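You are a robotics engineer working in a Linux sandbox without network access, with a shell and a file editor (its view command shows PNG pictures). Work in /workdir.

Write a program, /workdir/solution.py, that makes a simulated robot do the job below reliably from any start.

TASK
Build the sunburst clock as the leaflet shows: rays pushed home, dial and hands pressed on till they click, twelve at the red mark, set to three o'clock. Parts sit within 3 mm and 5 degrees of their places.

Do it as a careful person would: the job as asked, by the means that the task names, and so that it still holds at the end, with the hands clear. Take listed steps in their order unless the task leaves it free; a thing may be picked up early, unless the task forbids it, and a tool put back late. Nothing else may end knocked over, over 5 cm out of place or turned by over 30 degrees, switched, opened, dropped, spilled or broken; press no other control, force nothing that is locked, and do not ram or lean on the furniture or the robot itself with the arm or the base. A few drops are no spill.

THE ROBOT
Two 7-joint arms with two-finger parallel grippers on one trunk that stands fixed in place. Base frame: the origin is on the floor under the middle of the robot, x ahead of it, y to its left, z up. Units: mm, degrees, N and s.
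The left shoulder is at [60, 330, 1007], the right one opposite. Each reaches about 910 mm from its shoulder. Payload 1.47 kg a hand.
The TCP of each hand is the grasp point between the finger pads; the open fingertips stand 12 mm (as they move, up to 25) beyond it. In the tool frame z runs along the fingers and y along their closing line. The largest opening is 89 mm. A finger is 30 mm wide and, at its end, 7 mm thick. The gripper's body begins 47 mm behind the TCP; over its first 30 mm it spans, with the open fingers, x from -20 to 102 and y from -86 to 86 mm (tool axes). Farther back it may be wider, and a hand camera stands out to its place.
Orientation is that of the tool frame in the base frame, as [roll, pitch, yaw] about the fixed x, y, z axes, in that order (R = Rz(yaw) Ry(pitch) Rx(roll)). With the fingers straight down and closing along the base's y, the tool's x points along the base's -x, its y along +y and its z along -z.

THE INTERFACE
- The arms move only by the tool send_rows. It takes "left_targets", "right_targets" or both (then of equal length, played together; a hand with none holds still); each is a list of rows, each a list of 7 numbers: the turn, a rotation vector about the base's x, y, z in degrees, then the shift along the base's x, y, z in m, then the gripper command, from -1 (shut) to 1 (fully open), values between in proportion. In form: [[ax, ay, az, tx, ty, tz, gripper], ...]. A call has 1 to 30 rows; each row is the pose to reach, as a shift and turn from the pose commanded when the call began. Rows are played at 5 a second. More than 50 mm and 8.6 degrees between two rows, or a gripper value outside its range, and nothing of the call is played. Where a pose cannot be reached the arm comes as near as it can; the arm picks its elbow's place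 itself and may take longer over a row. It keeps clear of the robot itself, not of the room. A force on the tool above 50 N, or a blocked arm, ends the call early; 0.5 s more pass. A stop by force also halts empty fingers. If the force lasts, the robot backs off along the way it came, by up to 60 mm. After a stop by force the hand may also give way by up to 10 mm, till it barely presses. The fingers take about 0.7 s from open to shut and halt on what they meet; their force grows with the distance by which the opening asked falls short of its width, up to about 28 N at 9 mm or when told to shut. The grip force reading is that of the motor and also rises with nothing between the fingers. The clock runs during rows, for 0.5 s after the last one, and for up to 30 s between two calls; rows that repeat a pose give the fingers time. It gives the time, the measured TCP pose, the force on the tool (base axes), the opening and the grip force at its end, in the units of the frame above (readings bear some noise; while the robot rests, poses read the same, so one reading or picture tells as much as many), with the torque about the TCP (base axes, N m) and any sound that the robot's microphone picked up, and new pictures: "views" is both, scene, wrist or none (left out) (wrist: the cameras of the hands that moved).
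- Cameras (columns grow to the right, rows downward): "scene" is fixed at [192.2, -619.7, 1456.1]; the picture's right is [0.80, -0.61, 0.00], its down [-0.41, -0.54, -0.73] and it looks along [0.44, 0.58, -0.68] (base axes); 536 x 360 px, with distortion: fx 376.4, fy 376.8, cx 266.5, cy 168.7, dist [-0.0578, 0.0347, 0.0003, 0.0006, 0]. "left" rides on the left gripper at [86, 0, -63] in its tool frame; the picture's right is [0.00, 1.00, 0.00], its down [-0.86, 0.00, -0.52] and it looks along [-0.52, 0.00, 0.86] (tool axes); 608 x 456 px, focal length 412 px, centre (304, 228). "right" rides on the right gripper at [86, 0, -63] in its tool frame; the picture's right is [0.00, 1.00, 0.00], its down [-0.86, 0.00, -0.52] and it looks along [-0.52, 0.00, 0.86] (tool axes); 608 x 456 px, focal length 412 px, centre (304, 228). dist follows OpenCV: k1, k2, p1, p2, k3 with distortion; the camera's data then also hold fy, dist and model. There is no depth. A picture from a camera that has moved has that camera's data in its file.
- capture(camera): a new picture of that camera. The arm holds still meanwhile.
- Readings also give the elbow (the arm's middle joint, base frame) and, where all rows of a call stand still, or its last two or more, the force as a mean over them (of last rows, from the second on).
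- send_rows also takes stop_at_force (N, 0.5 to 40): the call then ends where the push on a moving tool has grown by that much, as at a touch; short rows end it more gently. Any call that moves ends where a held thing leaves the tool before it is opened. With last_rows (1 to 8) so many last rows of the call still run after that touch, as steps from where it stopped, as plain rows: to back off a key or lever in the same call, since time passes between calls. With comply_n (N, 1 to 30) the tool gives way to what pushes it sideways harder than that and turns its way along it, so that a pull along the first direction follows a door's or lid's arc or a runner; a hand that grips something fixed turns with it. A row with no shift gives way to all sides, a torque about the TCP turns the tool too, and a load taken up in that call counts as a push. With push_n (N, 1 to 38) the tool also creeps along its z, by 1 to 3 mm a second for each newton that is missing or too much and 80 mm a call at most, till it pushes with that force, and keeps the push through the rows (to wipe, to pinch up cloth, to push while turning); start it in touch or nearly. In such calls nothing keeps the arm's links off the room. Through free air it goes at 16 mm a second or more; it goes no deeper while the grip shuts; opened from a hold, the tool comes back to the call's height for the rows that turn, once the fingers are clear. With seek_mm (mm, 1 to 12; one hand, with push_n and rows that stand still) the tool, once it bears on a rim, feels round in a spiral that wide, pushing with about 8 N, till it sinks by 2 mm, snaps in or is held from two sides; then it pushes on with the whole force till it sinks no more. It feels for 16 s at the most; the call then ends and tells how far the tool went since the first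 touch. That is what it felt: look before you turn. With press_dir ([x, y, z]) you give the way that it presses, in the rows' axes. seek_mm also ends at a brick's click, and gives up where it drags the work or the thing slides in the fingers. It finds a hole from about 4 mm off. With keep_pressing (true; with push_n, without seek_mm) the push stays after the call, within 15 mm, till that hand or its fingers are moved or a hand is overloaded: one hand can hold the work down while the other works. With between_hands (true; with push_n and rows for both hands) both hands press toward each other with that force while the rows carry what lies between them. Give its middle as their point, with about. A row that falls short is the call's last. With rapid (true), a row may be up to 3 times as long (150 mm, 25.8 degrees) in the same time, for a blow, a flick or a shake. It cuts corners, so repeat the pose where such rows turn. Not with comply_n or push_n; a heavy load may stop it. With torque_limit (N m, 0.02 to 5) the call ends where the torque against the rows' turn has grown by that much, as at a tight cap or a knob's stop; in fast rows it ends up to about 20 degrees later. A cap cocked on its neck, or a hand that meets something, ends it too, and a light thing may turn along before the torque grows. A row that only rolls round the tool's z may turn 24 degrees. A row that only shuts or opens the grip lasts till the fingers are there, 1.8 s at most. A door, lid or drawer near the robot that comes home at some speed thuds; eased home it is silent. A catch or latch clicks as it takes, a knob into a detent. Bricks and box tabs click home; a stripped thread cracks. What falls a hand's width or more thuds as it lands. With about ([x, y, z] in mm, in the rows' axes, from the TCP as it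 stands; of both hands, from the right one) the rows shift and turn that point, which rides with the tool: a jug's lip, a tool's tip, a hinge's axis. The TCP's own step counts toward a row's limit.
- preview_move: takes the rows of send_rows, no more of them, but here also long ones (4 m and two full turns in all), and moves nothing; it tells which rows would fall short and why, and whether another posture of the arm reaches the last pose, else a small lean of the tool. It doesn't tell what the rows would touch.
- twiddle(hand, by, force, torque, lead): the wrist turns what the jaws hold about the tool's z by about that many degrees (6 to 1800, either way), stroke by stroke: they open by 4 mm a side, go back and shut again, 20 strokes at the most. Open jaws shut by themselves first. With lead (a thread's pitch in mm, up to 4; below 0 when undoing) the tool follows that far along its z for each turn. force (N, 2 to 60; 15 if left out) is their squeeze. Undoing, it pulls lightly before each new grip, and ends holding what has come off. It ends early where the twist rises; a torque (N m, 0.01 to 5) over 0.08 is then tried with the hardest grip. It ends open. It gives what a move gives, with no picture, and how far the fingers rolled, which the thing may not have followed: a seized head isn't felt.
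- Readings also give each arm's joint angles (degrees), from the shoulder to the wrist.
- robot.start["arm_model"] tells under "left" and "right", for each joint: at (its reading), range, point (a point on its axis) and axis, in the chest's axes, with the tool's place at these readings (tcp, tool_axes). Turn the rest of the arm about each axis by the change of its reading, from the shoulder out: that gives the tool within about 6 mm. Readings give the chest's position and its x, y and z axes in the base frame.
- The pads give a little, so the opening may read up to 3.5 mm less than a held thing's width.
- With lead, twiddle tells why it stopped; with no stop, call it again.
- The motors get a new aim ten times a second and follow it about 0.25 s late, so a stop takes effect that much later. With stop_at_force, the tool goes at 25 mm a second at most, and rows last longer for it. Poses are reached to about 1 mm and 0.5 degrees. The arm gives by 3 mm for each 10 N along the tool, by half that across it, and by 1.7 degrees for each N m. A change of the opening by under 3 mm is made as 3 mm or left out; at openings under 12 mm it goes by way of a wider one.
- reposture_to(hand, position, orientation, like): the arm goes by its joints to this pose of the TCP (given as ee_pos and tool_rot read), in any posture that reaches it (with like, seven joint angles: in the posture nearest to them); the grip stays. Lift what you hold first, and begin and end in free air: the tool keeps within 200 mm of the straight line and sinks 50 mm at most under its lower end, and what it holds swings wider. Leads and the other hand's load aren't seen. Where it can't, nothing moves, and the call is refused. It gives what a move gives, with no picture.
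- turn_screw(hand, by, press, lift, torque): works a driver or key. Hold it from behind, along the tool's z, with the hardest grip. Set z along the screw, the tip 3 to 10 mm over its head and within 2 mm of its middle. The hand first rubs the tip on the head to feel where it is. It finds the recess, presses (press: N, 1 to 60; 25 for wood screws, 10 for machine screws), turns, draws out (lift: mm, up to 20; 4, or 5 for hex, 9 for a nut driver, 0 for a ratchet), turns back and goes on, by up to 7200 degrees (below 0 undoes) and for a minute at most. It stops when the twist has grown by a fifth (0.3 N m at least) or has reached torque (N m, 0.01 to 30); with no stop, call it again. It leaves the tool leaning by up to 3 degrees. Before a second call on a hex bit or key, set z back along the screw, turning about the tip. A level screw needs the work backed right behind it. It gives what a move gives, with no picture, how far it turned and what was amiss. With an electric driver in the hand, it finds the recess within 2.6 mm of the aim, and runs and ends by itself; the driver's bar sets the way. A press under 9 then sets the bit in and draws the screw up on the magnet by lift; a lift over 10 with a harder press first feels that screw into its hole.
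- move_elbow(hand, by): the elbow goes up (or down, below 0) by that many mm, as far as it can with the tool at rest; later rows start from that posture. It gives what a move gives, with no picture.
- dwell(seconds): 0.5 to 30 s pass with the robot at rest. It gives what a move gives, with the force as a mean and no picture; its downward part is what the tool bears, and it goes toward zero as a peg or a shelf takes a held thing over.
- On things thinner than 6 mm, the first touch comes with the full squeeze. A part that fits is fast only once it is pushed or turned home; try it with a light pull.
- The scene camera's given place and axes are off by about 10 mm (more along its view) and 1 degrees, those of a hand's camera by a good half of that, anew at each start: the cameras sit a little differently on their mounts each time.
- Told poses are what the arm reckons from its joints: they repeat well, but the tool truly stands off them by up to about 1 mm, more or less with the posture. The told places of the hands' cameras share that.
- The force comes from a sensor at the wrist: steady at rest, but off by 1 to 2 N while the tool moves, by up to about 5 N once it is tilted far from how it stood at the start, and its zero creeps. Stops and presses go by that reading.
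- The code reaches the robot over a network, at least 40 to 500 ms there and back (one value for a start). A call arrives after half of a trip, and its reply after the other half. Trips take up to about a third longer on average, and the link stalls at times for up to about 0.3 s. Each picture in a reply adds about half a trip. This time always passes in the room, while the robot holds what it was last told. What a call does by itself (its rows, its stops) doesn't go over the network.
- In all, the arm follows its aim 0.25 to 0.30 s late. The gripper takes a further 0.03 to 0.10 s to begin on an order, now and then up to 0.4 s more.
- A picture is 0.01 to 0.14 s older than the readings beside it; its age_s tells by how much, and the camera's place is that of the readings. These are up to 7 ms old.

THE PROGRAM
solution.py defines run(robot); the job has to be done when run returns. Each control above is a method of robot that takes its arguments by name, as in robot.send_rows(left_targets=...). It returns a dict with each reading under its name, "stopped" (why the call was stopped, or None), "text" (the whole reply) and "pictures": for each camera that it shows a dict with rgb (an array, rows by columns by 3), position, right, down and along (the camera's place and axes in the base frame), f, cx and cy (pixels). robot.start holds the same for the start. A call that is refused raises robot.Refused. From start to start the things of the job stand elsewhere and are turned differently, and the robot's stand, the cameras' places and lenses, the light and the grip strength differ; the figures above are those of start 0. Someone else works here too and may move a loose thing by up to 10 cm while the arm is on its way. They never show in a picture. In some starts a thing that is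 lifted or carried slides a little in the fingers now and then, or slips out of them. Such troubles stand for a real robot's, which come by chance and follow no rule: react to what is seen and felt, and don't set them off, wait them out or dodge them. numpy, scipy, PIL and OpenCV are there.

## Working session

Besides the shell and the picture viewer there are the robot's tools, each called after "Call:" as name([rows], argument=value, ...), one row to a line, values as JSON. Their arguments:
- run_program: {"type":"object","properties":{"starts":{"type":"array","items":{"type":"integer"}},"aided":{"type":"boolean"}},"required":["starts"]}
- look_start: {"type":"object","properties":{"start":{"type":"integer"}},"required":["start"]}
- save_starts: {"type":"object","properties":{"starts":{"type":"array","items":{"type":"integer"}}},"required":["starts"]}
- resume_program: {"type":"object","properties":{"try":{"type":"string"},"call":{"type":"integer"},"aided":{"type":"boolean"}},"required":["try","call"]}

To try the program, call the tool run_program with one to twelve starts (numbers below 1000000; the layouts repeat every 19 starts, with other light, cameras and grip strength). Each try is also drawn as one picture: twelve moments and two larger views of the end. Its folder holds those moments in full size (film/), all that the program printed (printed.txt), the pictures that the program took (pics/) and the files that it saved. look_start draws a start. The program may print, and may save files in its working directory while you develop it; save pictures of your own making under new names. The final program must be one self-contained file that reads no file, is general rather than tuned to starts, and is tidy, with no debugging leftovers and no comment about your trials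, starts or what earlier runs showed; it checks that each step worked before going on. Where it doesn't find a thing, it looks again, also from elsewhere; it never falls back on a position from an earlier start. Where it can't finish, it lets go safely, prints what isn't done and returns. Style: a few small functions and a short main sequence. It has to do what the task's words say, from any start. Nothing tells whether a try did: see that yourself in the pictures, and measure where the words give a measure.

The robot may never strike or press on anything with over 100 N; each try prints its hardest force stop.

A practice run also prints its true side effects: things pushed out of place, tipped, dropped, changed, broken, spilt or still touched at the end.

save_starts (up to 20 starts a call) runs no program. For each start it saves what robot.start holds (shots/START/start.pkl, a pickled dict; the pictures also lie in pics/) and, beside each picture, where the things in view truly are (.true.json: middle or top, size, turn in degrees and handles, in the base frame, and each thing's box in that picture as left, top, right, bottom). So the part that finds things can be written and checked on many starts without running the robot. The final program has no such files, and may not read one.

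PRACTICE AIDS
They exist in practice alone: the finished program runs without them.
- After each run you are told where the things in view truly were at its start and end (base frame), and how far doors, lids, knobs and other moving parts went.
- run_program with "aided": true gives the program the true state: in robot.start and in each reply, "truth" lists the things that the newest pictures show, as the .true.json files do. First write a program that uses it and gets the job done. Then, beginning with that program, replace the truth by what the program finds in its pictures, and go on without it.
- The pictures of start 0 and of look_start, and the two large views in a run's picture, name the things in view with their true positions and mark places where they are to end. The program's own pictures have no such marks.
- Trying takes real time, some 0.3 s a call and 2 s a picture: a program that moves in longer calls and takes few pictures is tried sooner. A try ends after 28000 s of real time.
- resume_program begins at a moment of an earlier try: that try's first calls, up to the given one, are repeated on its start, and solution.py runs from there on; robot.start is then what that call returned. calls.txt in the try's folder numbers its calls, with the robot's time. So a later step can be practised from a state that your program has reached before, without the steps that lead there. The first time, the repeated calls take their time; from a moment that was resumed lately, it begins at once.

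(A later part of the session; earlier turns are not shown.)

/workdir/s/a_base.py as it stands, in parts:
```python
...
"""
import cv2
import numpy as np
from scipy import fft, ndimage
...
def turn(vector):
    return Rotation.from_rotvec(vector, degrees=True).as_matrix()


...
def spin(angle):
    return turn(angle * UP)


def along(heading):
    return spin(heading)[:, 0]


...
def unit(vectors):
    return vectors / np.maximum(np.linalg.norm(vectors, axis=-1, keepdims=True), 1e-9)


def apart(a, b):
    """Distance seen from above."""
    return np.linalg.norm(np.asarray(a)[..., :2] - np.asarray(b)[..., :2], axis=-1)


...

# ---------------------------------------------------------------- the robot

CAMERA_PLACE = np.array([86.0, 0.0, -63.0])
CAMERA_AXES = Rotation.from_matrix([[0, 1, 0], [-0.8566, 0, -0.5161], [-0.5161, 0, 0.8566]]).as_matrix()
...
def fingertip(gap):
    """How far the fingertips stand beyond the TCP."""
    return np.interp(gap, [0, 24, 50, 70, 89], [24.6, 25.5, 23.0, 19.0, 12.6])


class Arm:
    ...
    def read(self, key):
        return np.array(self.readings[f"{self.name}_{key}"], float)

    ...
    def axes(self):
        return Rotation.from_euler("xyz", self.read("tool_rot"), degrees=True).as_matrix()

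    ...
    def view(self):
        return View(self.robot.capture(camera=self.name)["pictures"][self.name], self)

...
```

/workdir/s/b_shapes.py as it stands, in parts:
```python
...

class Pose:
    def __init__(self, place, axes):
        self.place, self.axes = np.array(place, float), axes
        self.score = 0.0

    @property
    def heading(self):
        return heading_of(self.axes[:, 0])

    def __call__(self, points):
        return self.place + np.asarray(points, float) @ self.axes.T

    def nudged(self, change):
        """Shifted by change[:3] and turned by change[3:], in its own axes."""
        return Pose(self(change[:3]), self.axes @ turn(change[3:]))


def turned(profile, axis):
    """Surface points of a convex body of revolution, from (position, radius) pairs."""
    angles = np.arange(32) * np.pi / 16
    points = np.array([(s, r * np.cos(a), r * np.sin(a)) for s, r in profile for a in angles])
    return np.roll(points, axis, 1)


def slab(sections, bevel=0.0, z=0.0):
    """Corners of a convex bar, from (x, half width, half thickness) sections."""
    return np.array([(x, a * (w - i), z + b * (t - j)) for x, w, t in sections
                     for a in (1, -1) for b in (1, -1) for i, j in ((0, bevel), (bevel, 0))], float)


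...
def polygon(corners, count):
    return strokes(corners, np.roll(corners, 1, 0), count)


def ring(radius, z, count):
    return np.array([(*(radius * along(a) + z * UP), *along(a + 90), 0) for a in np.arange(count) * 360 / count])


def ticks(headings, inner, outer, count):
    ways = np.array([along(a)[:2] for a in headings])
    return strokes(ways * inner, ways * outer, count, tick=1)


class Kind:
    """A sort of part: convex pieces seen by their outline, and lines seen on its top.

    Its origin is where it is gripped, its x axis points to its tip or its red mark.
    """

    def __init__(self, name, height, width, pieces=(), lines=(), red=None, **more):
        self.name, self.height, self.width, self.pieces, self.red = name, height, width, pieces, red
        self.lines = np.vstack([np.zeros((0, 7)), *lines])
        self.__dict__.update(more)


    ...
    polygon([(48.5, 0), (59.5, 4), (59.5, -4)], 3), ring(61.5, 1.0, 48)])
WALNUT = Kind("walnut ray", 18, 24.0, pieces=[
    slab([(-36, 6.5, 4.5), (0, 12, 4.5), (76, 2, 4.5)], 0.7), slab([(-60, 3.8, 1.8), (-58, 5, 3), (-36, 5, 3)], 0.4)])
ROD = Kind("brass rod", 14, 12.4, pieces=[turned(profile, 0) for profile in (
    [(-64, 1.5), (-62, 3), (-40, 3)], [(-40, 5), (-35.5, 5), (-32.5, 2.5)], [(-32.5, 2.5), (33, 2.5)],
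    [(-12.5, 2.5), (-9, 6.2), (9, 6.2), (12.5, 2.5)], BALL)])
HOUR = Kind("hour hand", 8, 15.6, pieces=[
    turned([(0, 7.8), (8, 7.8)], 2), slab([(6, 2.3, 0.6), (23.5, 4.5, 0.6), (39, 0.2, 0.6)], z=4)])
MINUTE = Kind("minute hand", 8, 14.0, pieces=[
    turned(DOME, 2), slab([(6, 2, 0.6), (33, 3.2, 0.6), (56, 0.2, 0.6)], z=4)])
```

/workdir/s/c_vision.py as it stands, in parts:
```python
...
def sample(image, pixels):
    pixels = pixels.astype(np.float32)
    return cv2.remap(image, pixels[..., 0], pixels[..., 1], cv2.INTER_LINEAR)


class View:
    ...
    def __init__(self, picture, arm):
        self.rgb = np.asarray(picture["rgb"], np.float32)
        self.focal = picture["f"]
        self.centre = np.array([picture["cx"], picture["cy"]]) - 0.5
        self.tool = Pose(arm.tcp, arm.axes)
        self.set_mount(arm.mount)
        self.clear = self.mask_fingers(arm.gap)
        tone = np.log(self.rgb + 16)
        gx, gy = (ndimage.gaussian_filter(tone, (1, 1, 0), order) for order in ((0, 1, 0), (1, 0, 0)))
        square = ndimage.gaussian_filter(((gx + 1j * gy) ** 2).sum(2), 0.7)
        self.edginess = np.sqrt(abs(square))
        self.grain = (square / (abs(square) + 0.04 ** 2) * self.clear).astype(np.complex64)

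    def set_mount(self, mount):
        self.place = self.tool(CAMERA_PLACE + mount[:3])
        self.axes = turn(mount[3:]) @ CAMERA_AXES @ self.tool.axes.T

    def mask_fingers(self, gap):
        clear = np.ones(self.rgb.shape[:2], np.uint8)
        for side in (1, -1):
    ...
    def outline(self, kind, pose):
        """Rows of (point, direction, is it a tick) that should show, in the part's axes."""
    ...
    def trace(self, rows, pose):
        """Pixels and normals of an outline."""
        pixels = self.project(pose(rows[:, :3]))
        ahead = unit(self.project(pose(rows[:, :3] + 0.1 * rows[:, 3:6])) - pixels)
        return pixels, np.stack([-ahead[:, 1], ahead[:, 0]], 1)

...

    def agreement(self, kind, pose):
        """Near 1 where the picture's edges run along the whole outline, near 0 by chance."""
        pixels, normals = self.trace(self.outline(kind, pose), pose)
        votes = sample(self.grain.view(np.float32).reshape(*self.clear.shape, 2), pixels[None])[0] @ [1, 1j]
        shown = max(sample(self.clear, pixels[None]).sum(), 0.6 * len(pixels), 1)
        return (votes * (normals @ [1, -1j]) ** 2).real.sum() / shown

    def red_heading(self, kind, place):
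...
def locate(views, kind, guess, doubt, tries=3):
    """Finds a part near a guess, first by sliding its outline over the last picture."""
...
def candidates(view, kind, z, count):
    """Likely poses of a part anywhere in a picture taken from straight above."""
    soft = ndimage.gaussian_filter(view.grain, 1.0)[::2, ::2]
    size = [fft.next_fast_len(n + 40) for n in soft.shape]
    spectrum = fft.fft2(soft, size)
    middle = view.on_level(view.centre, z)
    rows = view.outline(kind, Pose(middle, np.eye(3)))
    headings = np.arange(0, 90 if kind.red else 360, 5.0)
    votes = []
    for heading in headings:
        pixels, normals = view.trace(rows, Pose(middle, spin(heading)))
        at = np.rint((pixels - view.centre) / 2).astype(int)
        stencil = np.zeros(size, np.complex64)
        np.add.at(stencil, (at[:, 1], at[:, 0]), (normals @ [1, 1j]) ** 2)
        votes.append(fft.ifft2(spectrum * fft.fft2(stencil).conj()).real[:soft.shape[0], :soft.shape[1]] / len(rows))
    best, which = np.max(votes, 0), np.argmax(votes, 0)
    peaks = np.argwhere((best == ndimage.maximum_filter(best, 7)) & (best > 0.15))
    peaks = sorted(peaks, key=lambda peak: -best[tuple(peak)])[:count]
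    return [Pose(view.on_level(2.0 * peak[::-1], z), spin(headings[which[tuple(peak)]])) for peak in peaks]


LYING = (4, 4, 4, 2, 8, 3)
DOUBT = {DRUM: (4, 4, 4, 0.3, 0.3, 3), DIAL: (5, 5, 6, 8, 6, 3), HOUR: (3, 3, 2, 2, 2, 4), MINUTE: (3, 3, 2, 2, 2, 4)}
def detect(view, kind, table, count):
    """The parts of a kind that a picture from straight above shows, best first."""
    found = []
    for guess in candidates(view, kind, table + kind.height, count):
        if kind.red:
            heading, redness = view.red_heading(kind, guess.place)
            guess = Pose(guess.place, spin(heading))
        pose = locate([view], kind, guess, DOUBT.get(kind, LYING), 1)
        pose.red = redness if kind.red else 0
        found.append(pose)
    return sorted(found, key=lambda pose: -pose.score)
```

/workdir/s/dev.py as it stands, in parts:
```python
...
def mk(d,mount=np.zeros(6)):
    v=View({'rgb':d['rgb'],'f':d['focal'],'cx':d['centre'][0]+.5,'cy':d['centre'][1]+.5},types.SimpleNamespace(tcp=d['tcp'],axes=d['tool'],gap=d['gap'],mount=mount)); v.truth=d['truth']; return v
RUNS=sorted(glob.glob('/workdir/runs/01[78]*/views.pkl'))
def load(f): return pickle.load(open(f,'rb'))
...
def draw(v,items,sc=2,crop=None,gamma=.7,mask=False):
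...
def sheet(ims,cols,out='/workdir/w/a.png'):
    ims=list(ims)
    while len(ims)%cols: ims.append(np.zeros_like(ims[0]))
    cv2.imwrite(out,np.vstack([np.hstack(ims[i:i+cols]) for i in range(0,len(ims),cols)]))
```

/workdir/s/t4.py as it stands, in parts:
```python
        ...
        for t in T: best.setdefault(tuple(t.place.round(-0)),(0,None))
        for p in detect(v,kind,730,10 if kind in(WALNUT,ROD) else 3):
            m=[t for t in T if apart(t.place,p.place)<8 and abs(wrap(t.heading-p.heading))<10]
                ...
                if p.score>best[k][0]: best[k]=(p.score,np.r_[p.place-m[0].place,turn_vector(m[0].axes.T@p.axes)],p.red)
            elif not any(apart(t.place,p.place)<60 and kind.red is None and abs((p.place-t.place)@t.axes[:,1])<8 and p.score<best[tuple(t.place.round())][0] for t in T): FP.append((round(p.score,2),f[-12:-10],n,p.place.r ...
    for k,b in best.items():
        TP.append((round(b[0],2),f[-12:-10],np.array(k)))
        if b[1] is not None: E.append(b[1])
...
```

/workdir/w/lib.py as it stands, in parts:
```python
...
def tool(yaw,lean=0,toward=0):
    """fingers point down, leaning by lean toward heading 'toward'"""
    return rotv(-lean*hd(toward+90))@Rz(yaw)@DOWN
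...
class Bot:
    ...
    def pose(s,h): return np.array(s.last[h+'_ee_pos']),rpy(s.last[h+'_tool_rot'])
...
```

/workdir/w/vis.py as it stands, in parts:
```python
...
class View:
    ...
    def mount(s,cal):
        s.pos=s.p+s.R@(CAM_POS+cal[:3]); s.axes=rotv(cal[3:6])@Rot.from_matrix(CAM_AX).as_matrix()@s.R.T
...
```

View /workdir/w/a.png

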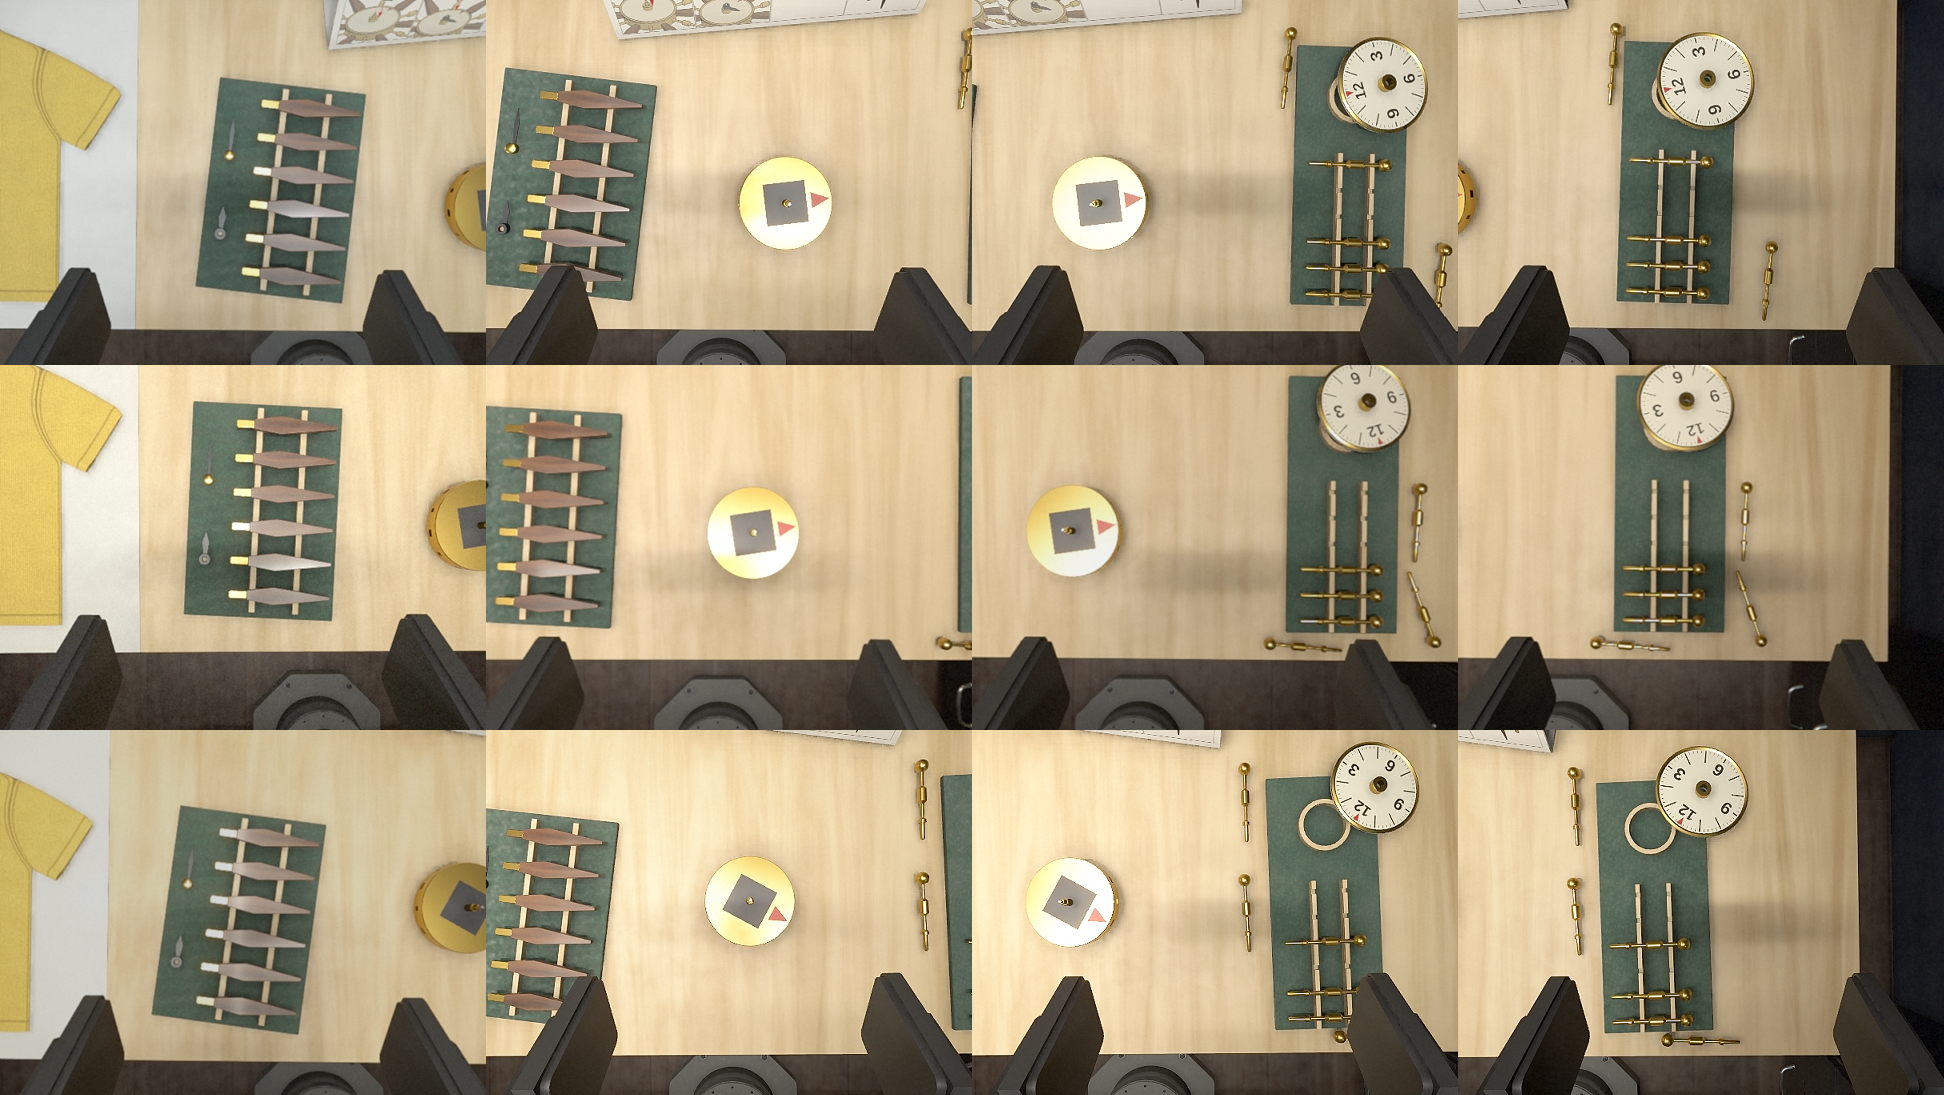

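```bash
cd /workdir/s && python3 - <<'E'
import re
s=open('c_vision.py').read()
s=s.replace('''        self.grain = (square / (abs(square) + 0.04 ** 2) * self.clear).astype(np.complex64)
''','''        self.grain = (square / (abs(square) + 0.04 ** 2) * self.clear).astype(np.complex64)
        self.slopes = (gx + 1j * gy) * self.clear[..., None]

    def shading(self, kind):
        """Points across each edge to the side that has more of the part's colour."""
        slope = self.slopes @ kind.tint
        return (slope / np.hypot(abs(slope), 0.025)).astype(np.complex64)
''')
s=s.replace('''    def agreement(self, kind, pose):
        """Near 1 where the picture's edges run along the whole outline, near 0 by chance."""
        pixels, normals = self.trace(self.outline(kind, pose), pose)
        votes = sample(self.grain.view(np.float32).reshape(*self.clear.shape, 2), pixels[None])[0] @ [1, 1j]
        shown = max(sample(self.clear, pixels[None]).sum(), 0.6 * len(pixels), 1)
        return (votes * (normals @ [1, -1j]) ** 2).real.sum() / shown
''','''    def agreement(self, kind, pose, by_colour=False):
        """Near 1 where the picture's edges run along the whole outline, near 0 by chance."""
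        pixels, normals = self.trace(self.outline(kind, pose), pose)
        field, power = (self.shading(kind), 1) if by_colour else (self.grain, 2)
        votes = sample(np.dstack([field.real, field.imag]), pixels[None])[0] @ [1, 1j]
        shown = max(sample(self.clear, pixels[None]).sum(), 0.6 * len(pixels), 1)
        return (votes * (normals @ [1, -1j]) ** power).real.sum() / shown
''')
s=s.replace('''    soft = ndimage.gaussian_filter(view.grain, 1.0)[::2, ::2]
''','''    field, power = (view.grain, 2) if kind.red else (view.shading(kind), 1)
    soft = ndimage.gaussian_filter(field, 1.0)[::2, ::2]
''').replace("(normals @ [1, 1j]) ** 2)\n        votes","(normals @ [1, 1j]) ** power)\n        votes")
s=s.replace('''        pose = locate([view], kind, guess, DOUBT.get(kind, LYING), 1)
        pose.red = redness if kind.red else 0
''','''        pose = locate([view], kind, guess, DOUBT.get(kind, LYING), 1)
        pose.red = redness if kind.red else view.agreement(kind, pose, True)
        if not kind.red: pose.score,pose.red=pose.red,pose.score
''')
open('c_vision.py','w').write(s)
s=open('b_shapes.py').read()
s=s.replace('WALNUT = Kind("walnut ray", 18, 24.0,','RUDDY, YELLOW = np.array([1, -2, 1]), np.array([0, 1, -1])\nWALNUT = Kind("walnut ray", 18, 24.0, tint=RUDDY,').replace('14, 12.4, pieces','14, 12.4, tint=YELLOW, pieces').replace('15.6, pieces','15.6, tint=RUDDY, pieces').replace('14.0, pieces','14.0, tint=RUDDY, pieces')
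open('b_shapes.py','w').write(s)
E
(python3 t4.py "[WALNUT,HOUR]" > o1.txt 2>&1 &  python3 t4.py "[ROD,MINUTE]" > o2.txt 2>&1; wait); cat o1.txt o2.txt
```

```text
walnut ray 66 time 1.36
 worst [(0, '46', array([800., 320., 752.])), (np.float64(0.65), '41', array([843., 210., 752.])), (np.float64(0.69), '50', array([801., 249., 752.])), (np.float64(0.69), '54', array([652., 216., 752.])), (np.float64(0.7), '46', array([754., 322., 752.])), (np.float64(0.7), '49', array([790., 161., 752.]))]
 FP [(np.float64(0.56), '46', 's_left', array([802., 305., 748.]), 87, np.float64(0.64)), (np.float64(0.51), '47', 's_right', array([ 894., -791.,  751.]), 175, np.float64(0.58)), (np.float64(0.48), '46', 's_mid', array([801., 309., 749.]), 90, np.float64(0.3)), (np.float64(0.47), '42', 's_right', array([ 804., -305.,  748.]), -171, np.float64(0.51)), (np.float64(0.44), '46', 's_mid', array([ 652., -259.,  747.]), -180, np.float64(0.63))]
 err [ 0.7   0.29 -4.85 -0.03  0.89  0.12] [1.61 1.97 1.25 0.58 2.92 0.7 ] [5.23 6.75 6.43 1.09 6.94 2.01]
hour hand 11 time 0.36
 worst [(np.float64(0.9), '46', array([618., 423., 738.])), (np.float64(0.9), '52', array([610., 338., 738.])), (np.float64(0.91), '38', array([618., 386., 738.])), (np.float64(0.91), '42', array([622., 358., 738.])), (np.float64(0.91), '48', array([610., 409., 738.])), (np.float64(0.92), '39', array([620., 288., 738.]))]
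 FP [(np.float64(0.74), '49', 's_left', array([789., 117., 738.]), -95, np.float64(0.45)), (np.float64(0.73), '39', 's_mid', array([748., 141., 738.]), -96, np.float64(0.45)), (np.float64(0.73), '47', 's_mid', array([702., 146., 738.]), -94, np.float64(0.46)), (np.float64(0.73), '49', 's_left', array([694., 124., 738.]), -95, np.float64(0.54)), (np.float64(0.73), '50', 's_left', array([756., 208., 738.]), -91, np.float64(0.48))]
 err [ 0.05  0.4  -0.22  0.09  0.04 -1.23] [1.92 0.68 0.11 0.06 0.08 1.04] [5.85 2.05 0.48 0.21 0.15 3.48]
brass rod 66 time 1.51
 worst [(0, '41', array([ 732., -536.,  737.])), (0, '48', array([ 486., -345.,  737.])), (np.float64(0.58), '52', array([ 602., -286.,  737.])), (np.float64(0.62), '38', array([ 540., -330.,  750.])), (np.float64(0.62), '54', array([ 562., -441.,  750.])), (np.float64(0.63), '46', array([ 540., -276.,  750.]))]
 FP [(np.float64(0.88), '48', 's_mid', array([ 563., -325.,  743.]), 96, np.float64(0.55)), (np.float64(0.73), '38', 's_mid', array([ 539., -332.,  744.]), 90, np.float64(0.46)), (np.float64(0.69), '41', 's_right', array([ 733., -532.,  743.]), -2, np.float64(0.79)), (np.float64(0.63), '50', 's_right', array([ 568., -330.,  744.]), -90, np.float64(0.45)), (np.float64(0.62), '48', 's_right2', array([ 488., -343.,  745.]), -94, np.float64(0.74))]
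 err [-0.08 -1.49 -3.12  0.    7.56 -0.49] [ 1.55  2.61  5.46  0.2  18.82  1.13] [ 3.69  6.96  7.14  1.05 92.87  3.22]
minute hand 11 time 0.25
 worst [(0, '38', array([726., 367., 738.])), (0, '41', array([774., 310., 738.])), (0, '50', array([727., 346., 738.])), (np.float64(0.53), '52', array([720., 338., 738.])), (np.float64(0.55), '47', array([773., 273., 738.])), (np.float64(0.56), '49', array([723., 263., 738.]))]
 FP [(np.float64(0.7), '52', 's_left', array([609., 339., 738.]), -1, np.float64(0.69)), (np.float64(0.69), '39', 's_right', array([ 611., -408.,  738.]), -6, np.float64(0.62)), (np.float64(0.69), '41', 's_left', array([663., 316., 738.]), -4, np.float64(0.7)), (np.float64(0.68), '38', 's_left', array([618., 388., 738.]), -14, np.float64(0.65)), (np.float64(0.67), '42', 's_left', array([622., 359., 738.]), -10, np.float64(0.67))]
 err [ 0.6  -0.88 -0.25  0.06  0.14  0.77] [3.19 1.1  0.26 0.05 0.2  1.29] [5.88 3.04 0.74 0.15 0.67 2.5 ]
```

```bash
cd /workdir && df -h . /tmp | cat; du -sh runs; ls runs/018_start38 runs/018_start38/pics | head -30; cat runs/018_start38/pics/001*.json | head -40; head -5 runs/018_start38/calls.txt | cut -c1-250; python3 - <<'E'
import glob,pickle
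for f in sorted(glob.glob('/workdir/shots/*/start.pkl'))[:19]:
    s=pickle.load(open(f,'rb')); p=s['pictures']['left']; print(f[15:18],[k for k in p if k not in('rgb','position','right','down','along')],round(p['f'],1),p['cx'],p['cy'],s['chest position'],end=' | ')
print(list(s))
E
```

```text
Filesystem      Size  Used Avail Use% Mounted on
/dev/vda        252G  2.0G   80G   3% /
/dev/vda        252G  2.0G   80G   3% /
604M	runs
runs/018_start38:
calls.txt
film
film.png
pics
printed.txt
solution.py
views.pkl

runs/018_start38/pics:
000_left.json
000_left.png
000_right.json
000_right.png
000_scene.json
000_scene.png
004_left.json
004_left.png
009_right.json
009_right.png
011_right.json
011_right.png
014_right.json
014_right.png
017_right.json
017_right.png
019_right.json
019_right.png
022_right.json
022_right.png
1 4.6 s send_rows
2 6.4 s send_rows
3 6.5 s capture
4 8.4 s send_rows
5 13.0 s send_rows
0/s ['f', 'cx', 'cy', 'age_s'] 411.5 304.0 228.0 [0.1, 0.2, 1006.9] | 1/s ['f', 'cx', 'cy', 'age_s'] 411.5 304.0 228.0 [-0.0, 0.0, 1007.0] | 10/ ['f', 'cx', 'cy', 'age_s'] 411.5 304.0 228.0 [0.2, 0.1, 1007.0] | 11/ ['f', 'cx', 'cy', 'age_s'] 411.5 304.0 228.0 [0.1, -0.0, 1006.8] | 12/ ['f', 'cx', 'cy', 'age_s'] 411.5 304.0 228.0 [-0.1, -0.0, 1007.0] | 13/ ['f', 'cx', 'cy', 'age_s'] 411.5 304.0 228.0 [-0.1, -0.1, 1007.0] | 14/ ['f', 'cx', 'cy', 'age_s'] 411.5 304.0 228.0 [0.1, 0.0, 1007.2] | 15/ ['f', 'cx', 'cy', 'age_s'] 411.5 304.0 228.0 [0.1, -0.1, 1007.0] | 16/ ['f', 'cx', 'cy', 'age_s'] 411.5 304.0 228.0 [0.0, 0.0, 1007.2] | 17/ ['f', 'cx', 'cy', 'age_s'] 411.5 304.0 228.0 [-0.0, 0.1, 1006.9] | 18/ ['f', 'cx', 'cy', 'age_s'] 411.5 304.0 228.0 [-0.1, -0.1, 1006.9] | 2/s ['f', 'cx', 'cy', 'age_s'] 411.5 304.0 228.0 [0.1, 0.0, 1007.0] | 3/s ['f', 'cx', 'cy', 'age_s'] 411.5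 304.0 228.0 [-0.1, 0.1, 1006.8] | 4/s ['f', 'cx', 'cy', 'age_s'] 411.5 304.0 228.0 [-0.1, 0.1, 1007.0] | 5/s ['f', 'cx', 'cy', 'age_s'] 411.5 304.0 228.0 [0.1, 0.1, 1007.0] | 6/s ['f', 'cx', 'cy', 'age_s'] 411.5 304.0 228.0 [-0.1, 0.1, 1007.0] | 7/s ['f', 'cx', 'cy', 'age_s'] 411.5 304.0 228.0 [0.0, 0.1, 1006.9] | 8/s ['f', 'cx', 'cy', 'age_s'] 411.5 304.0 228.0 [0.2, 0.0, 1006.9] | 9/s ['f', 'cx', 'cy', 'age_s'] 411.5 304.0 228.0 [-0.0, -0.1, 1006.9] | ['stopped', 'text', 'clock', 'left_ee_pos', 'left_tool_rot', 'left_wrist_force', 'left_wrist_torque', 'left_finger_gap', 'left_finger_force', 'left_joint angles', 'left_elbow', 'right_ee_pos', 'right_tool_rot', 'right_wrist_force', 'right_wrist_torque', 'right_finger_gap', 'right_finger_force', 'right_joint angles', 'right_elbow', 'chest position', 'chest axes', 'pictures', 'arm_model']cat: 'runs/018_start38/pics/001*.json': No such file or directory
```

```bash
cd /workdir/s && cat > c_vision.py <<'E'

# ---------------------------------------------------------------- seeing


def hull_of(pixels):
    return cv2.convexHull(pixels.astype(np.float32), returnPoints=False)[:, 0]


def depth_in(corners, pixels):
    """How far pixels lie inside a convex outline."""
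    sides = unit(np.roll(corners, -1, 0) - corners)
    normals = np.stack([-sides[:, 1], sides[:, 0]])
    return (pixels @ normals - (corners * normals.T).sum(1)).min(1)


def sample(image, pixels):
    pixels = pixels.astype(np.float32)
    return cv2.remap(image, pixels[..., 0], pixels[..., 1], cv2.INTER_LINEAR)


class View:
    """A wrist camera's picture and the pose of the tool that took it. Fingers of the listed arms are masked."""

    def __init__(self, picture, arm, masked):
        self.picture = picture
        self.rgb = np.asarray(picture["rgb"], np.float32)
        self.focal = picture["f"]
        self.centre = np.array([picture["cx"], picture["cy"]]) - 0.5
        self.tool = arm.pose
        self.set_mount(arm.mount)
        self.clear = self.mask_fingers(masked)
        self.tone = np.log(self.rgb + 16)
        gx, gy = (ndimage.gaussian_filter(self.tone, (1, 1, 0), order) for order in ((0, 1, 0), (1, 0, 0)))
        self.slopes = (gx + 1j * gy) * self.clear[..., None]
        square = ndimage.gaussian_filter((self.slopes ** 2).sum(2), 0.7)
        self.grain = square / (abs(square) + 0.04 ** 2)

    def set_mount(self, mount):
        self.place = self.tool(CAMERA_PLACE + mount[:3])
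        self.axes = turn(mount[3:]) @ CAMERA_AXES @ self.tool.axes.T

    def mask_fingers(self, arms):
        clear = np.ones(self.rgb.shape[:2], np.uint8)
        for arm, side in product(arms, (1, -1)):
            corners = arm.pose([(x, side * (arm.gap / 2 + y), fingertip(arm.gap) - back) for x in (15, -15)
                                for back, thick in ((0, 7), (20, 14), (60, 24)) for y in (0, thick)])
            if ((corners - self.place) @ self.axes[2]).min() > 20:
                pixels = self.project(corners)
                cv2.fillConvexPoly(clear, pixels[hull_of(pixels)].astype(np.int32), 0)
        return cv2.erode(clear, np.ones((5, 5)), borderValue=0).astype(np.float32)

    def project(self, points):
        seen = (points - self.place) @ self.axes.T
        return self.centre + self.focal * seen[..., :2] / np.maximum(seen[..., 2:], 1.0)

    def sight(self, pixel):
        return (pixel - self.centre) / self.focal @ self.axes[:2] + self.axes[2]

    def on_level(self, pixel, z):
        sight = self.sight(pixel)
        return self.place + sight * (z - self.place[2]) / min(sight[2], -0.05)

    def shading(self, tint):
        """Points across each edge to the side that has more of a colour."""
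        slope = self.slopes @ np.array(tint, np.float32)
        return slope / np.hypot(abs(slope), 0.025)

    def outline(self, kind, pose):
        """Rows of (point, direction, is it a tick) that should show, in the part's axes."""
        hulls = [piece[hull_of(self.project(pose(piece)))] for piece in kind.pieces]
        flat = [self.project(pose(hull)) for hull in hulls]
        step = max(2.0, self.focal * 1.5 / np.linalg.norm(pose.place - self.place))
        rows = [kind.lines]
        for hull, corners in zip(hulls, flat):
            way = np.r_[0, np.cumsum(np.linalg.norm(np.roll(corners, -1, 0) - corners, axis=1))]
            stops = np.linspace(0, way[-1], int(min(way[-1] / step, 200)) + 4)[1:-1]
            i = np.searchsorted(way, stops) - 1
            sides = (np.roll(hull, -1, 0) - hull)[i]
            points = hull[i] + sides * ((stops - way[i]) / (way[i + 1] - way[i]))[:, None]
            pixels, free = self.project(pose(points)), np.ones(len(points), bool)
            for other in flat:
                if other is not corners:
                    free &= depth_in(other, pixels) < -1
            rows.append(np.c_[points, unit(sides), 0 * stops][free])
        return np.vstack(rows)

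    def trace(self, rows, pose):
        """Pixels and inward normals of an outline."""
        pixels = self.project(pose(rows[:, :3]))
        ahead = unit(self.project(pose(rows[:, :3] + 0.1 * rows[:, 3:6])) - pixels)
        return pixels, np.stack([-ahead[:, 1], ahead[:, 0]], 1)

    def edges(self, rows, pose, reach):
        """The outline's points that have an edge within reach, with that edge's pixels and normals."""
        pixels, normals = self.trace(rows, pose)
        across = np.arange(-reach - 3, reach + 3.1, 0.5)
        line = pixels[:, None] + across[:, None] * normals[:, None]
        sideways = normals[:, None, ::-1] * [1, -1]
        profile = sum(sample(self.rgb, line + k * sideways) for k in (-1.5, -0.5, 0.5, 1.5)) / 4
        slope = np.linalg.norm(ndimage.gaussian_filter1d(profile, 1.6, 1, 1), axis=2) * 2
        dip = ndimage.gaussian_filter1d(profile.mean(2), 3.0, 1, 2) * 12
        strength = np.where(rows[:, 6:] > 0, dip, slope)
        best = np.argmax((strength * (1 - 0.4 * (across / (reach + 1)) ** 2))[:, 6:-6], 1) + 6
        before, peak, after = (strength[np.arange(len(best)), best + k] for k in (-1, 0, 1))
        offset = across[best] + 0.25 * np.clip((before - after) / np.minimum(before - 2 * peak + after, -1e-6), -2, 2)
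        found = pixels + offset[:, None] * normals
        good = (peak > 0.03 * (profile.mean((1, 2)) + 16)) & (sample(self.clear, found[None])[0] > 0.9)
        return rows[good, :3], found[good], normals[good]

    def agreement(self, kind, pose, tint=None):
        """Near 1 where edges (of that colour, if one is given) run along the whole outline, near 0 by chance."""
        pixels, normals = self.trace(self.outline(kind, pose), pose)
        field, power = (self.shading(tint), 1) if tint else (self.grain, 2)
        votes = sample(np.dstack([field.real, field.imag]), pixels[None])[0] @ [1, 1j]
        shown = max(sample(self.clear, pixels[None]).sum(), 0.6 * len(pixels))
        return (votes * (normals @ [1, -1j]) ** power).real.sum() / shown

    def red_heading(self, kind, place):
        """Where the red mark lies round a drum or dial."""
        headings = np.arange(0, 360, 2.0)
        points = place + kind.red * np.array([along(a) for a in headings])
        red, green, blue = sample(self.rgb, self.project(points)[None])[0].T
        redness = (red - 2 * green + blue) / (red + green + blue + 40)
        return headings[np.argmax(ndimage.gaussian_filter1d(redness, 1.5, mode="wrap"))]


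def misses(view, seen, pose):
    points, pixels, normals = seen
    return ((view.project(pose(points)) - pixels) * normals).sum(1)


def refine(views, kind, guess, doubt, start):
    """Draws a pose onto the pictures' edges. Doubt: how far its shift and turn may be off."""
    change = np.array(start, float)
    stiffness = 1 / np.square(doubt, dtype=float)
    for reach in (5, 4, 3, 2, 2):
        pose = guess.nudged(change)
        seen = [view.edges(view.outline(kind, pose), pose, reach) for view in views]

        def errors(trial):
            moved = guess.nudged(trial)
            return np.concatenate([misses(view, s, moved) for view, s in zip(views, seen)])

        slopes = np.array([(errors(change + d) - errors(change)) * 100 for d in np.eye(6) / 100]).T
        for _ in range(3):
            error = errors(change)
            weight = 1 / (1 + (error * 4 / reach) ** 2) / reach ** 2
            change -= np.linalg.solve(slopes.T @ (slopes * weight[:, None]) + np.diag(stiffness),
                                      slopes.T @ (weight * error) + stiffness * change)
    pose = guess.nudged(change)
    pose.score = min(view.agreement(kind, pose) for view in views)
    return pose


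def crossing(views, place, pixel):
    """Where the last view's sight line through a pixel passes the first view's through a place, or its level."""
    first, last = views[0], views[-1]
    ways = np.c_[unit(last.sight(pixel)), unit(first.place - place), np.zeros(3)]
    level = last.on_level(pixel, place[2])
    if first is last or abs(ways[:, 0] @ ways[:, 1]) > 0.98:
        return level
    return level + ways[:, 0] * np.linalg.lstsq(ways, place - level, rcond=None)[0][0]


def locate(views, kind, guess, doubt, tries=3):
    """Finds a part near a guess, first by sliding its outline over the last picture."""
    view = views[-1]
    span = 2 * int(max(doubt[:2]) * view.focal / np.linalg.norm(guess.place - view.place)) + 2
    shifts = np.array(list(product(range(-span, span + 1, 2), repeat=2)))
    soft = np.pad(ndimage.gaussian_filter(view.grain, 1.0), 1)
    rows = view.outline(kind, guess)[::1 if kind.red else 2]
    yaws = 3.0 * np.arange(-(2 * doubt[5] // 3), 2 * doubt[5] // 3 + 1)
    options = []
    for pitch, yaw in product((-20, -10, 0, 10, 20) if doubt[4] > 8 else (0,), yaws):
        pixels, normals = view.trace(rows, guess.nudged(np.array([0, 0, 0, 0, pitch, yaw])))
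        at = np.clip(np.rint(pixels + shifts[:, None] + 1).astype(int), 0, np.array(soft.shape[::-1]) - 1)
        votes = (soft[at[..., 1], at[..., 0]] @ (normals @ [1, -1j]) ** 2).real
        place = crossing(views, guess.place, view.project(guess.place) + shifts[np.argmax(votes)])
        options.append((votes.max(), np.r_[(place - guess.place) @ guess.axes, 0, pitch, yaw]))
    options.sort(key=lambda option: -option[0])
    return max((refine(views, kind, guess, doubt, start) for _, start in options[:tries]), key=lambda pose: pose.score)


def candidates(view, kind, tint, z, count):
    """Likely poses of a part anywhere in a picture taken from straight above."""
    field, power = (view.shading(tint), 1) if tint else (view.grain, 2)
    soft = ndimage.gaussian_filter(field, 1.0)[::2, ::2]
    size = [fft.next_fast_len(n + 60) for n in soft.shape]
    spectrum = fft.fft2(soft, size)
    middle = view.on_level(view.centre, z)
    rows = view.outline(kind, Pose(middle, np.eye(3)))
    headings = np.arange(0, 90 if kind.red else 360, 4.0)
    votes = []
    for heading in headings:
        pixels, normals = view.trace(rows, Pose(middle, spin(heading)))
        at = np.rint((pixels - view.centre) / 2).astype(int)
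        stencil = np.zeros(size, np.complex64)
        np.add.at(stencil, (at[:, 1] % size[0], at[:, 0] % size[1]), (normals @ [1, 1j]) ** power / len(rows))
        votes.append(fft.ifft2(spectrum * fft.fft2(stencil).conj()).real[:soft.shape[0], :soft.shape[1]])
    best, which = np.max(votes, 0), np.argmax(votes, 0)
    peaks = np.argwhere((best == ndimage.maximum_filter(best, 7)) & (best > 0.15))
    for peak in sorted(peaks, key=lambda peak: -best[tuple(peak)])[:count]:
        place = view.on_level(2.0 * peak[::-1], z)
        yield Pose(place, spin(view.red_heading(kind, place) if kind.red else headings[which[tuple(peak)]]))


def detect(view, kind, table):
    """The parts of a kind that a picture from straight above shows, best first."""
    found, kept = [], []
    for tint in kind.tints:
        for guess in candidates(view, kind, tint, table + kind.height, kind.count):
            found.append(locate([view], kind, guess, kind.doubt, 1))
            found[-1].score = (found[-1].score + view.agreement(kind, found[-1], tint)) / 2
    for pose in sorted(found, key=lambda pose: -pose.score):
        if pose.score > kind.plain and not any((abs(other.local(pose.place)[:2]) < [60, 7]).all() for other in kept):
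            kept.append(pose)
    return kept
E
python3 - <<'E'
s=open('b_shapes.py').read()
i=s.index('class Pose'); j=s.index('def turned')
pose=s[i:j]; s=s[:i]+s[j:]
pose=pose.replace('''    def nudged''','''    def local(self, points):
        return (points - self.place) @ self.axes

    def nudged''')
i=s.index('class Kind')
s=s[:i]+'''@dataclass(eq=False)
class Kind:
    """A sort of part. Its origin is on the line where it is gripped, its x axis points to its tip or red mark."""
    name: str
    height: float           # of its origin over the table, roughly, where it is found
    doubt: tuple            # of a first guess at its shift and turn
    plain: float            # the score from which it counts as seen
    count: int = 4          # guesses to follow up in one picture
    pieces: tuple = ()      # convex bodies, seen by their outline
    lines: np.ndarray = field(default_factory=lambda: np.zeros((0, 7)))
    tints: tuple = (None,)  # colours that set it off from its ground
    red: float = 0          # radius of its red mark
    width: float = 0        # where it is gripped
    opening: float = 0      # of the jaws that go round it
    grip: float = 0         # height of the gripped point over the origin
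    under: float = 0        # how far the fingers may go under the origin
    home: float = 0         # rays: radius of the origin when pushed home; else its height over the drum
    lying: float = 0        # rays: height of the origin when lying on the table
    sag: float = 0          # rays: tilt when lying on the table


RUDDY, YELLOW, NOT_GREEN, DARK = (1, -2, 1), (0, 1, -1), (1, -1, 0), (-0.3, -0.3, -0.3)
BALL = [(41 - 9 * np.cos(a), 9 * np.sin(a)) for a in np.linspace(0, np.pi, 15)]
DOME = [(0, 7.0), (6, 7.0), (7.5, 6.3), (9, 4.4), (10, 1.5)]
DRUM_MARKS = np.vstack([polygon([(28, 28), (-28, 28), (-28, -28), (28, -28)], 14),
                        polygon([(59, 0), (34, 11), (34, -11)], 7)])
DIAL_MARKS = np.vstack([ticks([30, 60, 120, 150, 210, 240, 300, 330], 42, 59, 6), ticks([90, 180, 270], 52, 59, 3),
                        polygon([(48.5, 0), (59.5, 4), (59.5, -4)], 3)])

DRUM = Kind("drum", 24, (4, 4, 4, 0.3, 0.3, 3), 0.75, red=43, width=9.9, opening=36,
            lines=np.vstack([DRUM_MARKS, ring(61.5, -0.5, 48)]))
DIAL = Kind("dial", 16, (5, 5, 6, 8, 6, 3), 0.75, red=56, width=21.5, opening=42, grip=6, home=4,
            lines=np.vstack([DIAL_MARKS, ring(61.5, 1.0, 48)]))
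WALNUT = Kind("walnut ray", 18, (4, 4, 4, 2, 3, 3), 0.6, 14, tints=[RUDDY],
              width=24, opening=36, under=13, home=98, lying=4.5,
              pieces=[slab([(-36, 6.5, 4.5), (0, 12, 4.5), (76, 2, 4.5)], 0.7),
                      slab([(-60, 3.8, 1.8), (-58, 5, 3), (-36, 5, 3)], 0.4)])
ROD = Kind("brass rod", 14, (4, 4, 4, 2, 4, 3), 0.6, 14, tints=[YELLOW],
           width=12.4, opening=26, under=11, home=102, lying=7.0, sag=2.8,
           pieces=[turned(profile, 0) for profile in (
               [(-64, 1.5), (-62, 3), (-40, 3)], [(-40, 5), (-35.5, 5), (-32.5, 2.5)], [(-32.5, 2.5), (33, 2.5)],
               [(-12.5, 2.5), (-9, 6.2), (9, 6.2), (12.5, 2.5)], BALL)])
HOUR = Kind("hour hand", 8, (3, 3, 2, 2, 2, 4), 0.7, tints=[NOT_GREEN, DARK],
            width=15.6, opening=32, grip=5, home=14.5,
            pieces=[turned([(0, 7.8), (8, 7.8)], 2), slab([(6, 2.3, 0.6), (23.5, 4.5, 0.6), (39, 0.2, 0.6)], z=4)])
MINUTE = Kind("minute hand", 8, (3, 3, 2, 2, 2, 4), 0.7, tints=[NOT_GREEN, DARK],
              width=14, opening=32, grip=5, home=22.5,
              pieces=[turned(DOME, 2), slab([(6, 2, 0.6), (33, 3.2, 0.6), (56, 0.2, 0.6)], z=4)])
'''
open('b_shapes.py','w').write(s)
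a=open('a_base.py').read()
a=a.replace('# ---------------------------------------------------------------- the robot',pose+'# ---------------------------------------------------------------- the robot')
a=a.replace('import cv2\n','from dataclasses import dataclass, field\nfrom itertools import product\n\nimport cv2\n')
open('a_base.py','w').write(a)
d=open('dev.py').read()
d=d.replace("types.SimpleNamespace(tcp=d['tcp'],axes=d['tool'],gap=d['gap'],mount=mount))","a:=types.SimpleNamespace(pose=Pose(d['tcp'],d['tool']),gap=d['gap'],mount=mount),[a])")
open('dev.py','w').write(d)
E
sed -i 's/field, power = /votes_for, power = /; s/np.dstack(\[field.real, field.imag\])/np.dstack([votes_for.real, votes_for.imag])/; s/gaussian_filter(field, 1.0)/gaussian_filter(votes_for, 1.0)/' c_vision.py; sed -i 's/votes_for/flow/g' c_vision.py
sed -i 's/detect(v,kind,730,10 if kind in(WALNUT,ROD) else 3)/detect(v,kind,730)/; s/,p.red)$/)/; s/,round(p.red,2)//; s/round(p.score,2)/round(float(p.score),2)/; s/round(b\[0\],2)/round(float(b[0]),2)/; s/elif not any(.*for t in T): FP/else: FP/' t4.py
(python3 t4.py "[WALNUT,HOUR,DRUM]" > o1.txt 2>&1 &  python3 t4.py "[ROD,MINUTE,DIAL]" > o2.txt 2>&1; wait); cat o1.txt o2.txt | sed 's/array//g'
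```

```text
walnut ray 66 time 1.81
 worst [(0.7, '46', ([800., 320., 752.])), (0.7, '41', ([843., 210., 752.])), (0.73, '38', ([557., 299., 752.])), (0.74, '49', ([790., 161., 752.])), (0.74, '50', ([801., 249., 752.])), (0.75, '46', ([754., 322., 752.]))]
 FP []
 err [ 0.33  0.29 -5.16 -0.03  0.19  0.06] [2.11 1.7  1.22 0.65 0.46 0.31] [7.23 7.01 6.7  1.11 1.18 0.8 ]
hour hand 11 time 1.13
 worst [(0.84, '46', ([618., 423., 738.])), (0.87, '38', ([618., 386., 738.])), (0.87, '41', ([663., 316., 738.])), (0.87, '42', ([622., 358., 738.])), (0.87, '48', ([610., 409., 738.])), (0.87, '54', ([612., 315., 738.]))]
 FP [(0.81, '38', 's_left', ([729., 368., 738.]), -12), (0.79, '39', 's_left', ([734., 277., 738.]), -8), (0.79, '39', 's_right', ([ 895., -347.,  738.]), -177), (0.78, '42', 's_right2', ([ 886., -283.,  738.]), -172), (0.78, '47', 's_mid', ([777., 274., 737.]), -9)]
 err [ 0.1   0.18 -0.23  0.07  0.07 -0.7 ] [1.96 0.43 0.12 0.07 0.07 0.91] [5.89 1.08 0.51 0.16 0.17 2.55]
drum 11 time 0.45
 worst [(0.95, '41', ([708., -60., 754.])), (0.96, '47', ([ 726., -106.,  754.])), (0.96, '54', ([ 728., -132.,  754.])), (0.97, '46', ([617.,   5., 754.])), (0.97, '39', ([659., -94., 754.])), (0.97, '42', ([701., -39., 754.]))]
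 FP []
 err [ 0.61 -0.23 -1.15 -0.    0.    0.14] [1.13 1.13 1.01 0.01 0.01 0.24] [2.26 3.2  2.87 0.02 0.03 0.57]
brass rod 66 time 1.98
 worst [(0.0, '41', ([ 732., -536.,  737.])), (0.0, '48', ([ 486., -345.,  737.])), (0.64, '52', ([ 680., -380.,  750.])), (0.65, '41', ([ 590., -430.,  750.])), (0.67, '54', ([ 527., -445.,  750.])), (0.68, '48', ([ 600., -318.,  750.]))]
 FP [(0.76, '41', 's_right', ([ 732., -533.,  743.]), -3), (0.72, '48', 's_mid', ([ 563., -325.,  743.]), 96), (0.7, '41', 's_right2', ([ 603., -538.,  743.]), -160), (0.66, '48', 's_right2', ([ 487., -343.,  745.]), -94), (0.65, '46', 's_right', ([ 610., -257.,  744.]), 176)]
 err [-0.05 -0.91 -3.16  0.03  6.58 -0.45] [ 1.69  2.47  5.52  0.21 18.97  1.07] [ 4.87  5.38  7.24  1.35 90.62  2.76]
minute hand 11 time 1.12
 worst [(0.0, '46', ([729., 419., 738.])), (0.72, '41', ([774., 310., 738.])), (0.72, '50', ([727., 346., 738.])), (0.73, '47', ([773., 273., 738.])), (0.75, '42', ([732., 343., 738.])), (0.75, '48', ([721., 413., 738.]))]
 FP [(0.8, '42', 's_right2', ([ 887., -282.,  738.]), -173), (0.8, '52', 's_right2', ([ 873., -448.,  738.]), 85), (0.79, '49', 's_mid', ([ 871., -348.,  738.]), -179), (0.78, '48', 's_right', ([ 686., -190.,  738.]), 0), (0.76, '41', 's_mid', ([ 921., -350.,  738.]), 178)]
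 err [ 0.52 -0.1  -0.26  0.09  0.02 -0.65] [2.9  0.91 0.32 0.06 0.05 0.77] [7.48 2.23 1.04 0.21 0.12 1.8 ]
dial 11 time 0.39
 worst [(0.87, '38', ([ 830., -400.,  745.])), (0.87, '48', ([ 845., -324.,  749.])), (0.87, '52', ([ 808., -401.,  752.])), (0.87, '54', ([ 829., -443.,  750.])), (0.88, '41', ([ 885., -453.,  752.])), (0.89, '49', ([ 864., -507.,  743.]))]
 FP [(0.96, '46', 's_mid', ([ 829., -348.,  745.]), -145)]
 err [ 1.1   0.39 -1.38 -0.53 -1.08 -0.05] [0.99 1.46 1.08 5.23 5.48 0.41] [2.99 3.06 2.68 9.91 8.75 0.73]
```

```bash
cd /workdir/s && cat > t6.py <<'E'
from dev import *
M=load('mounts.pkl'); ims=[]
for k,n,at in (('41','s_right',(732,-533)),('48','s_right2',(487,-343)),('48','s_mid',(563,-325)),('41','s_right2',(603,-538)),('46','s_right',(610,-257))):
    D=load([f for f in RUNS if f[-12:-10]==k][0]); v=mk(D[n],M[k+'r'])
    p=min(detect(v,ROD,730),key=lambda p:apart(p.place,at)); ims.append(draw(v,[(ROD,p)],sc=3,crop=(400,400)))
    print([t for t in v.truth if t['name']=='brass rod' and apart(t['centre'],at)<30])
sheet(ims,5)
E
python3 t6.py
```

```text
[{'name': 'brass rod', 'centre': [726.0, -536.0, 737.0], 'size': [112.0, 18.0, 18.0], 'yaw': -2.0, 'tilt': 126, 'foot_top_z': [721.0, 752.0]}]
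[{'name': 'brass rod', 'centre': [486.0, -339.0, 737.0], 'size': [112.0, 18.0, 18.0], 'yaw': -94.0, 'tilt': 174, 'foot_top_z': [724.0, 749.0]}]
[{'name': 'brass rod', 'centre': [564.0, -316.0, 750.0], 'size': [112.0, 18.0, 18.0], 'yaw': -84.0, 'tilt': 0, 'foot_top_z': [741.0, 759.0]}]
[{'name': 'brass rod', 'centre': [605.0, -543.0, 737.0], 'size': [112.0, 18.0, 18.0], 'yaw': -161.0, 'tilt': 90, 'foot_top_z': [725.0, 748.0]}]
[]
```

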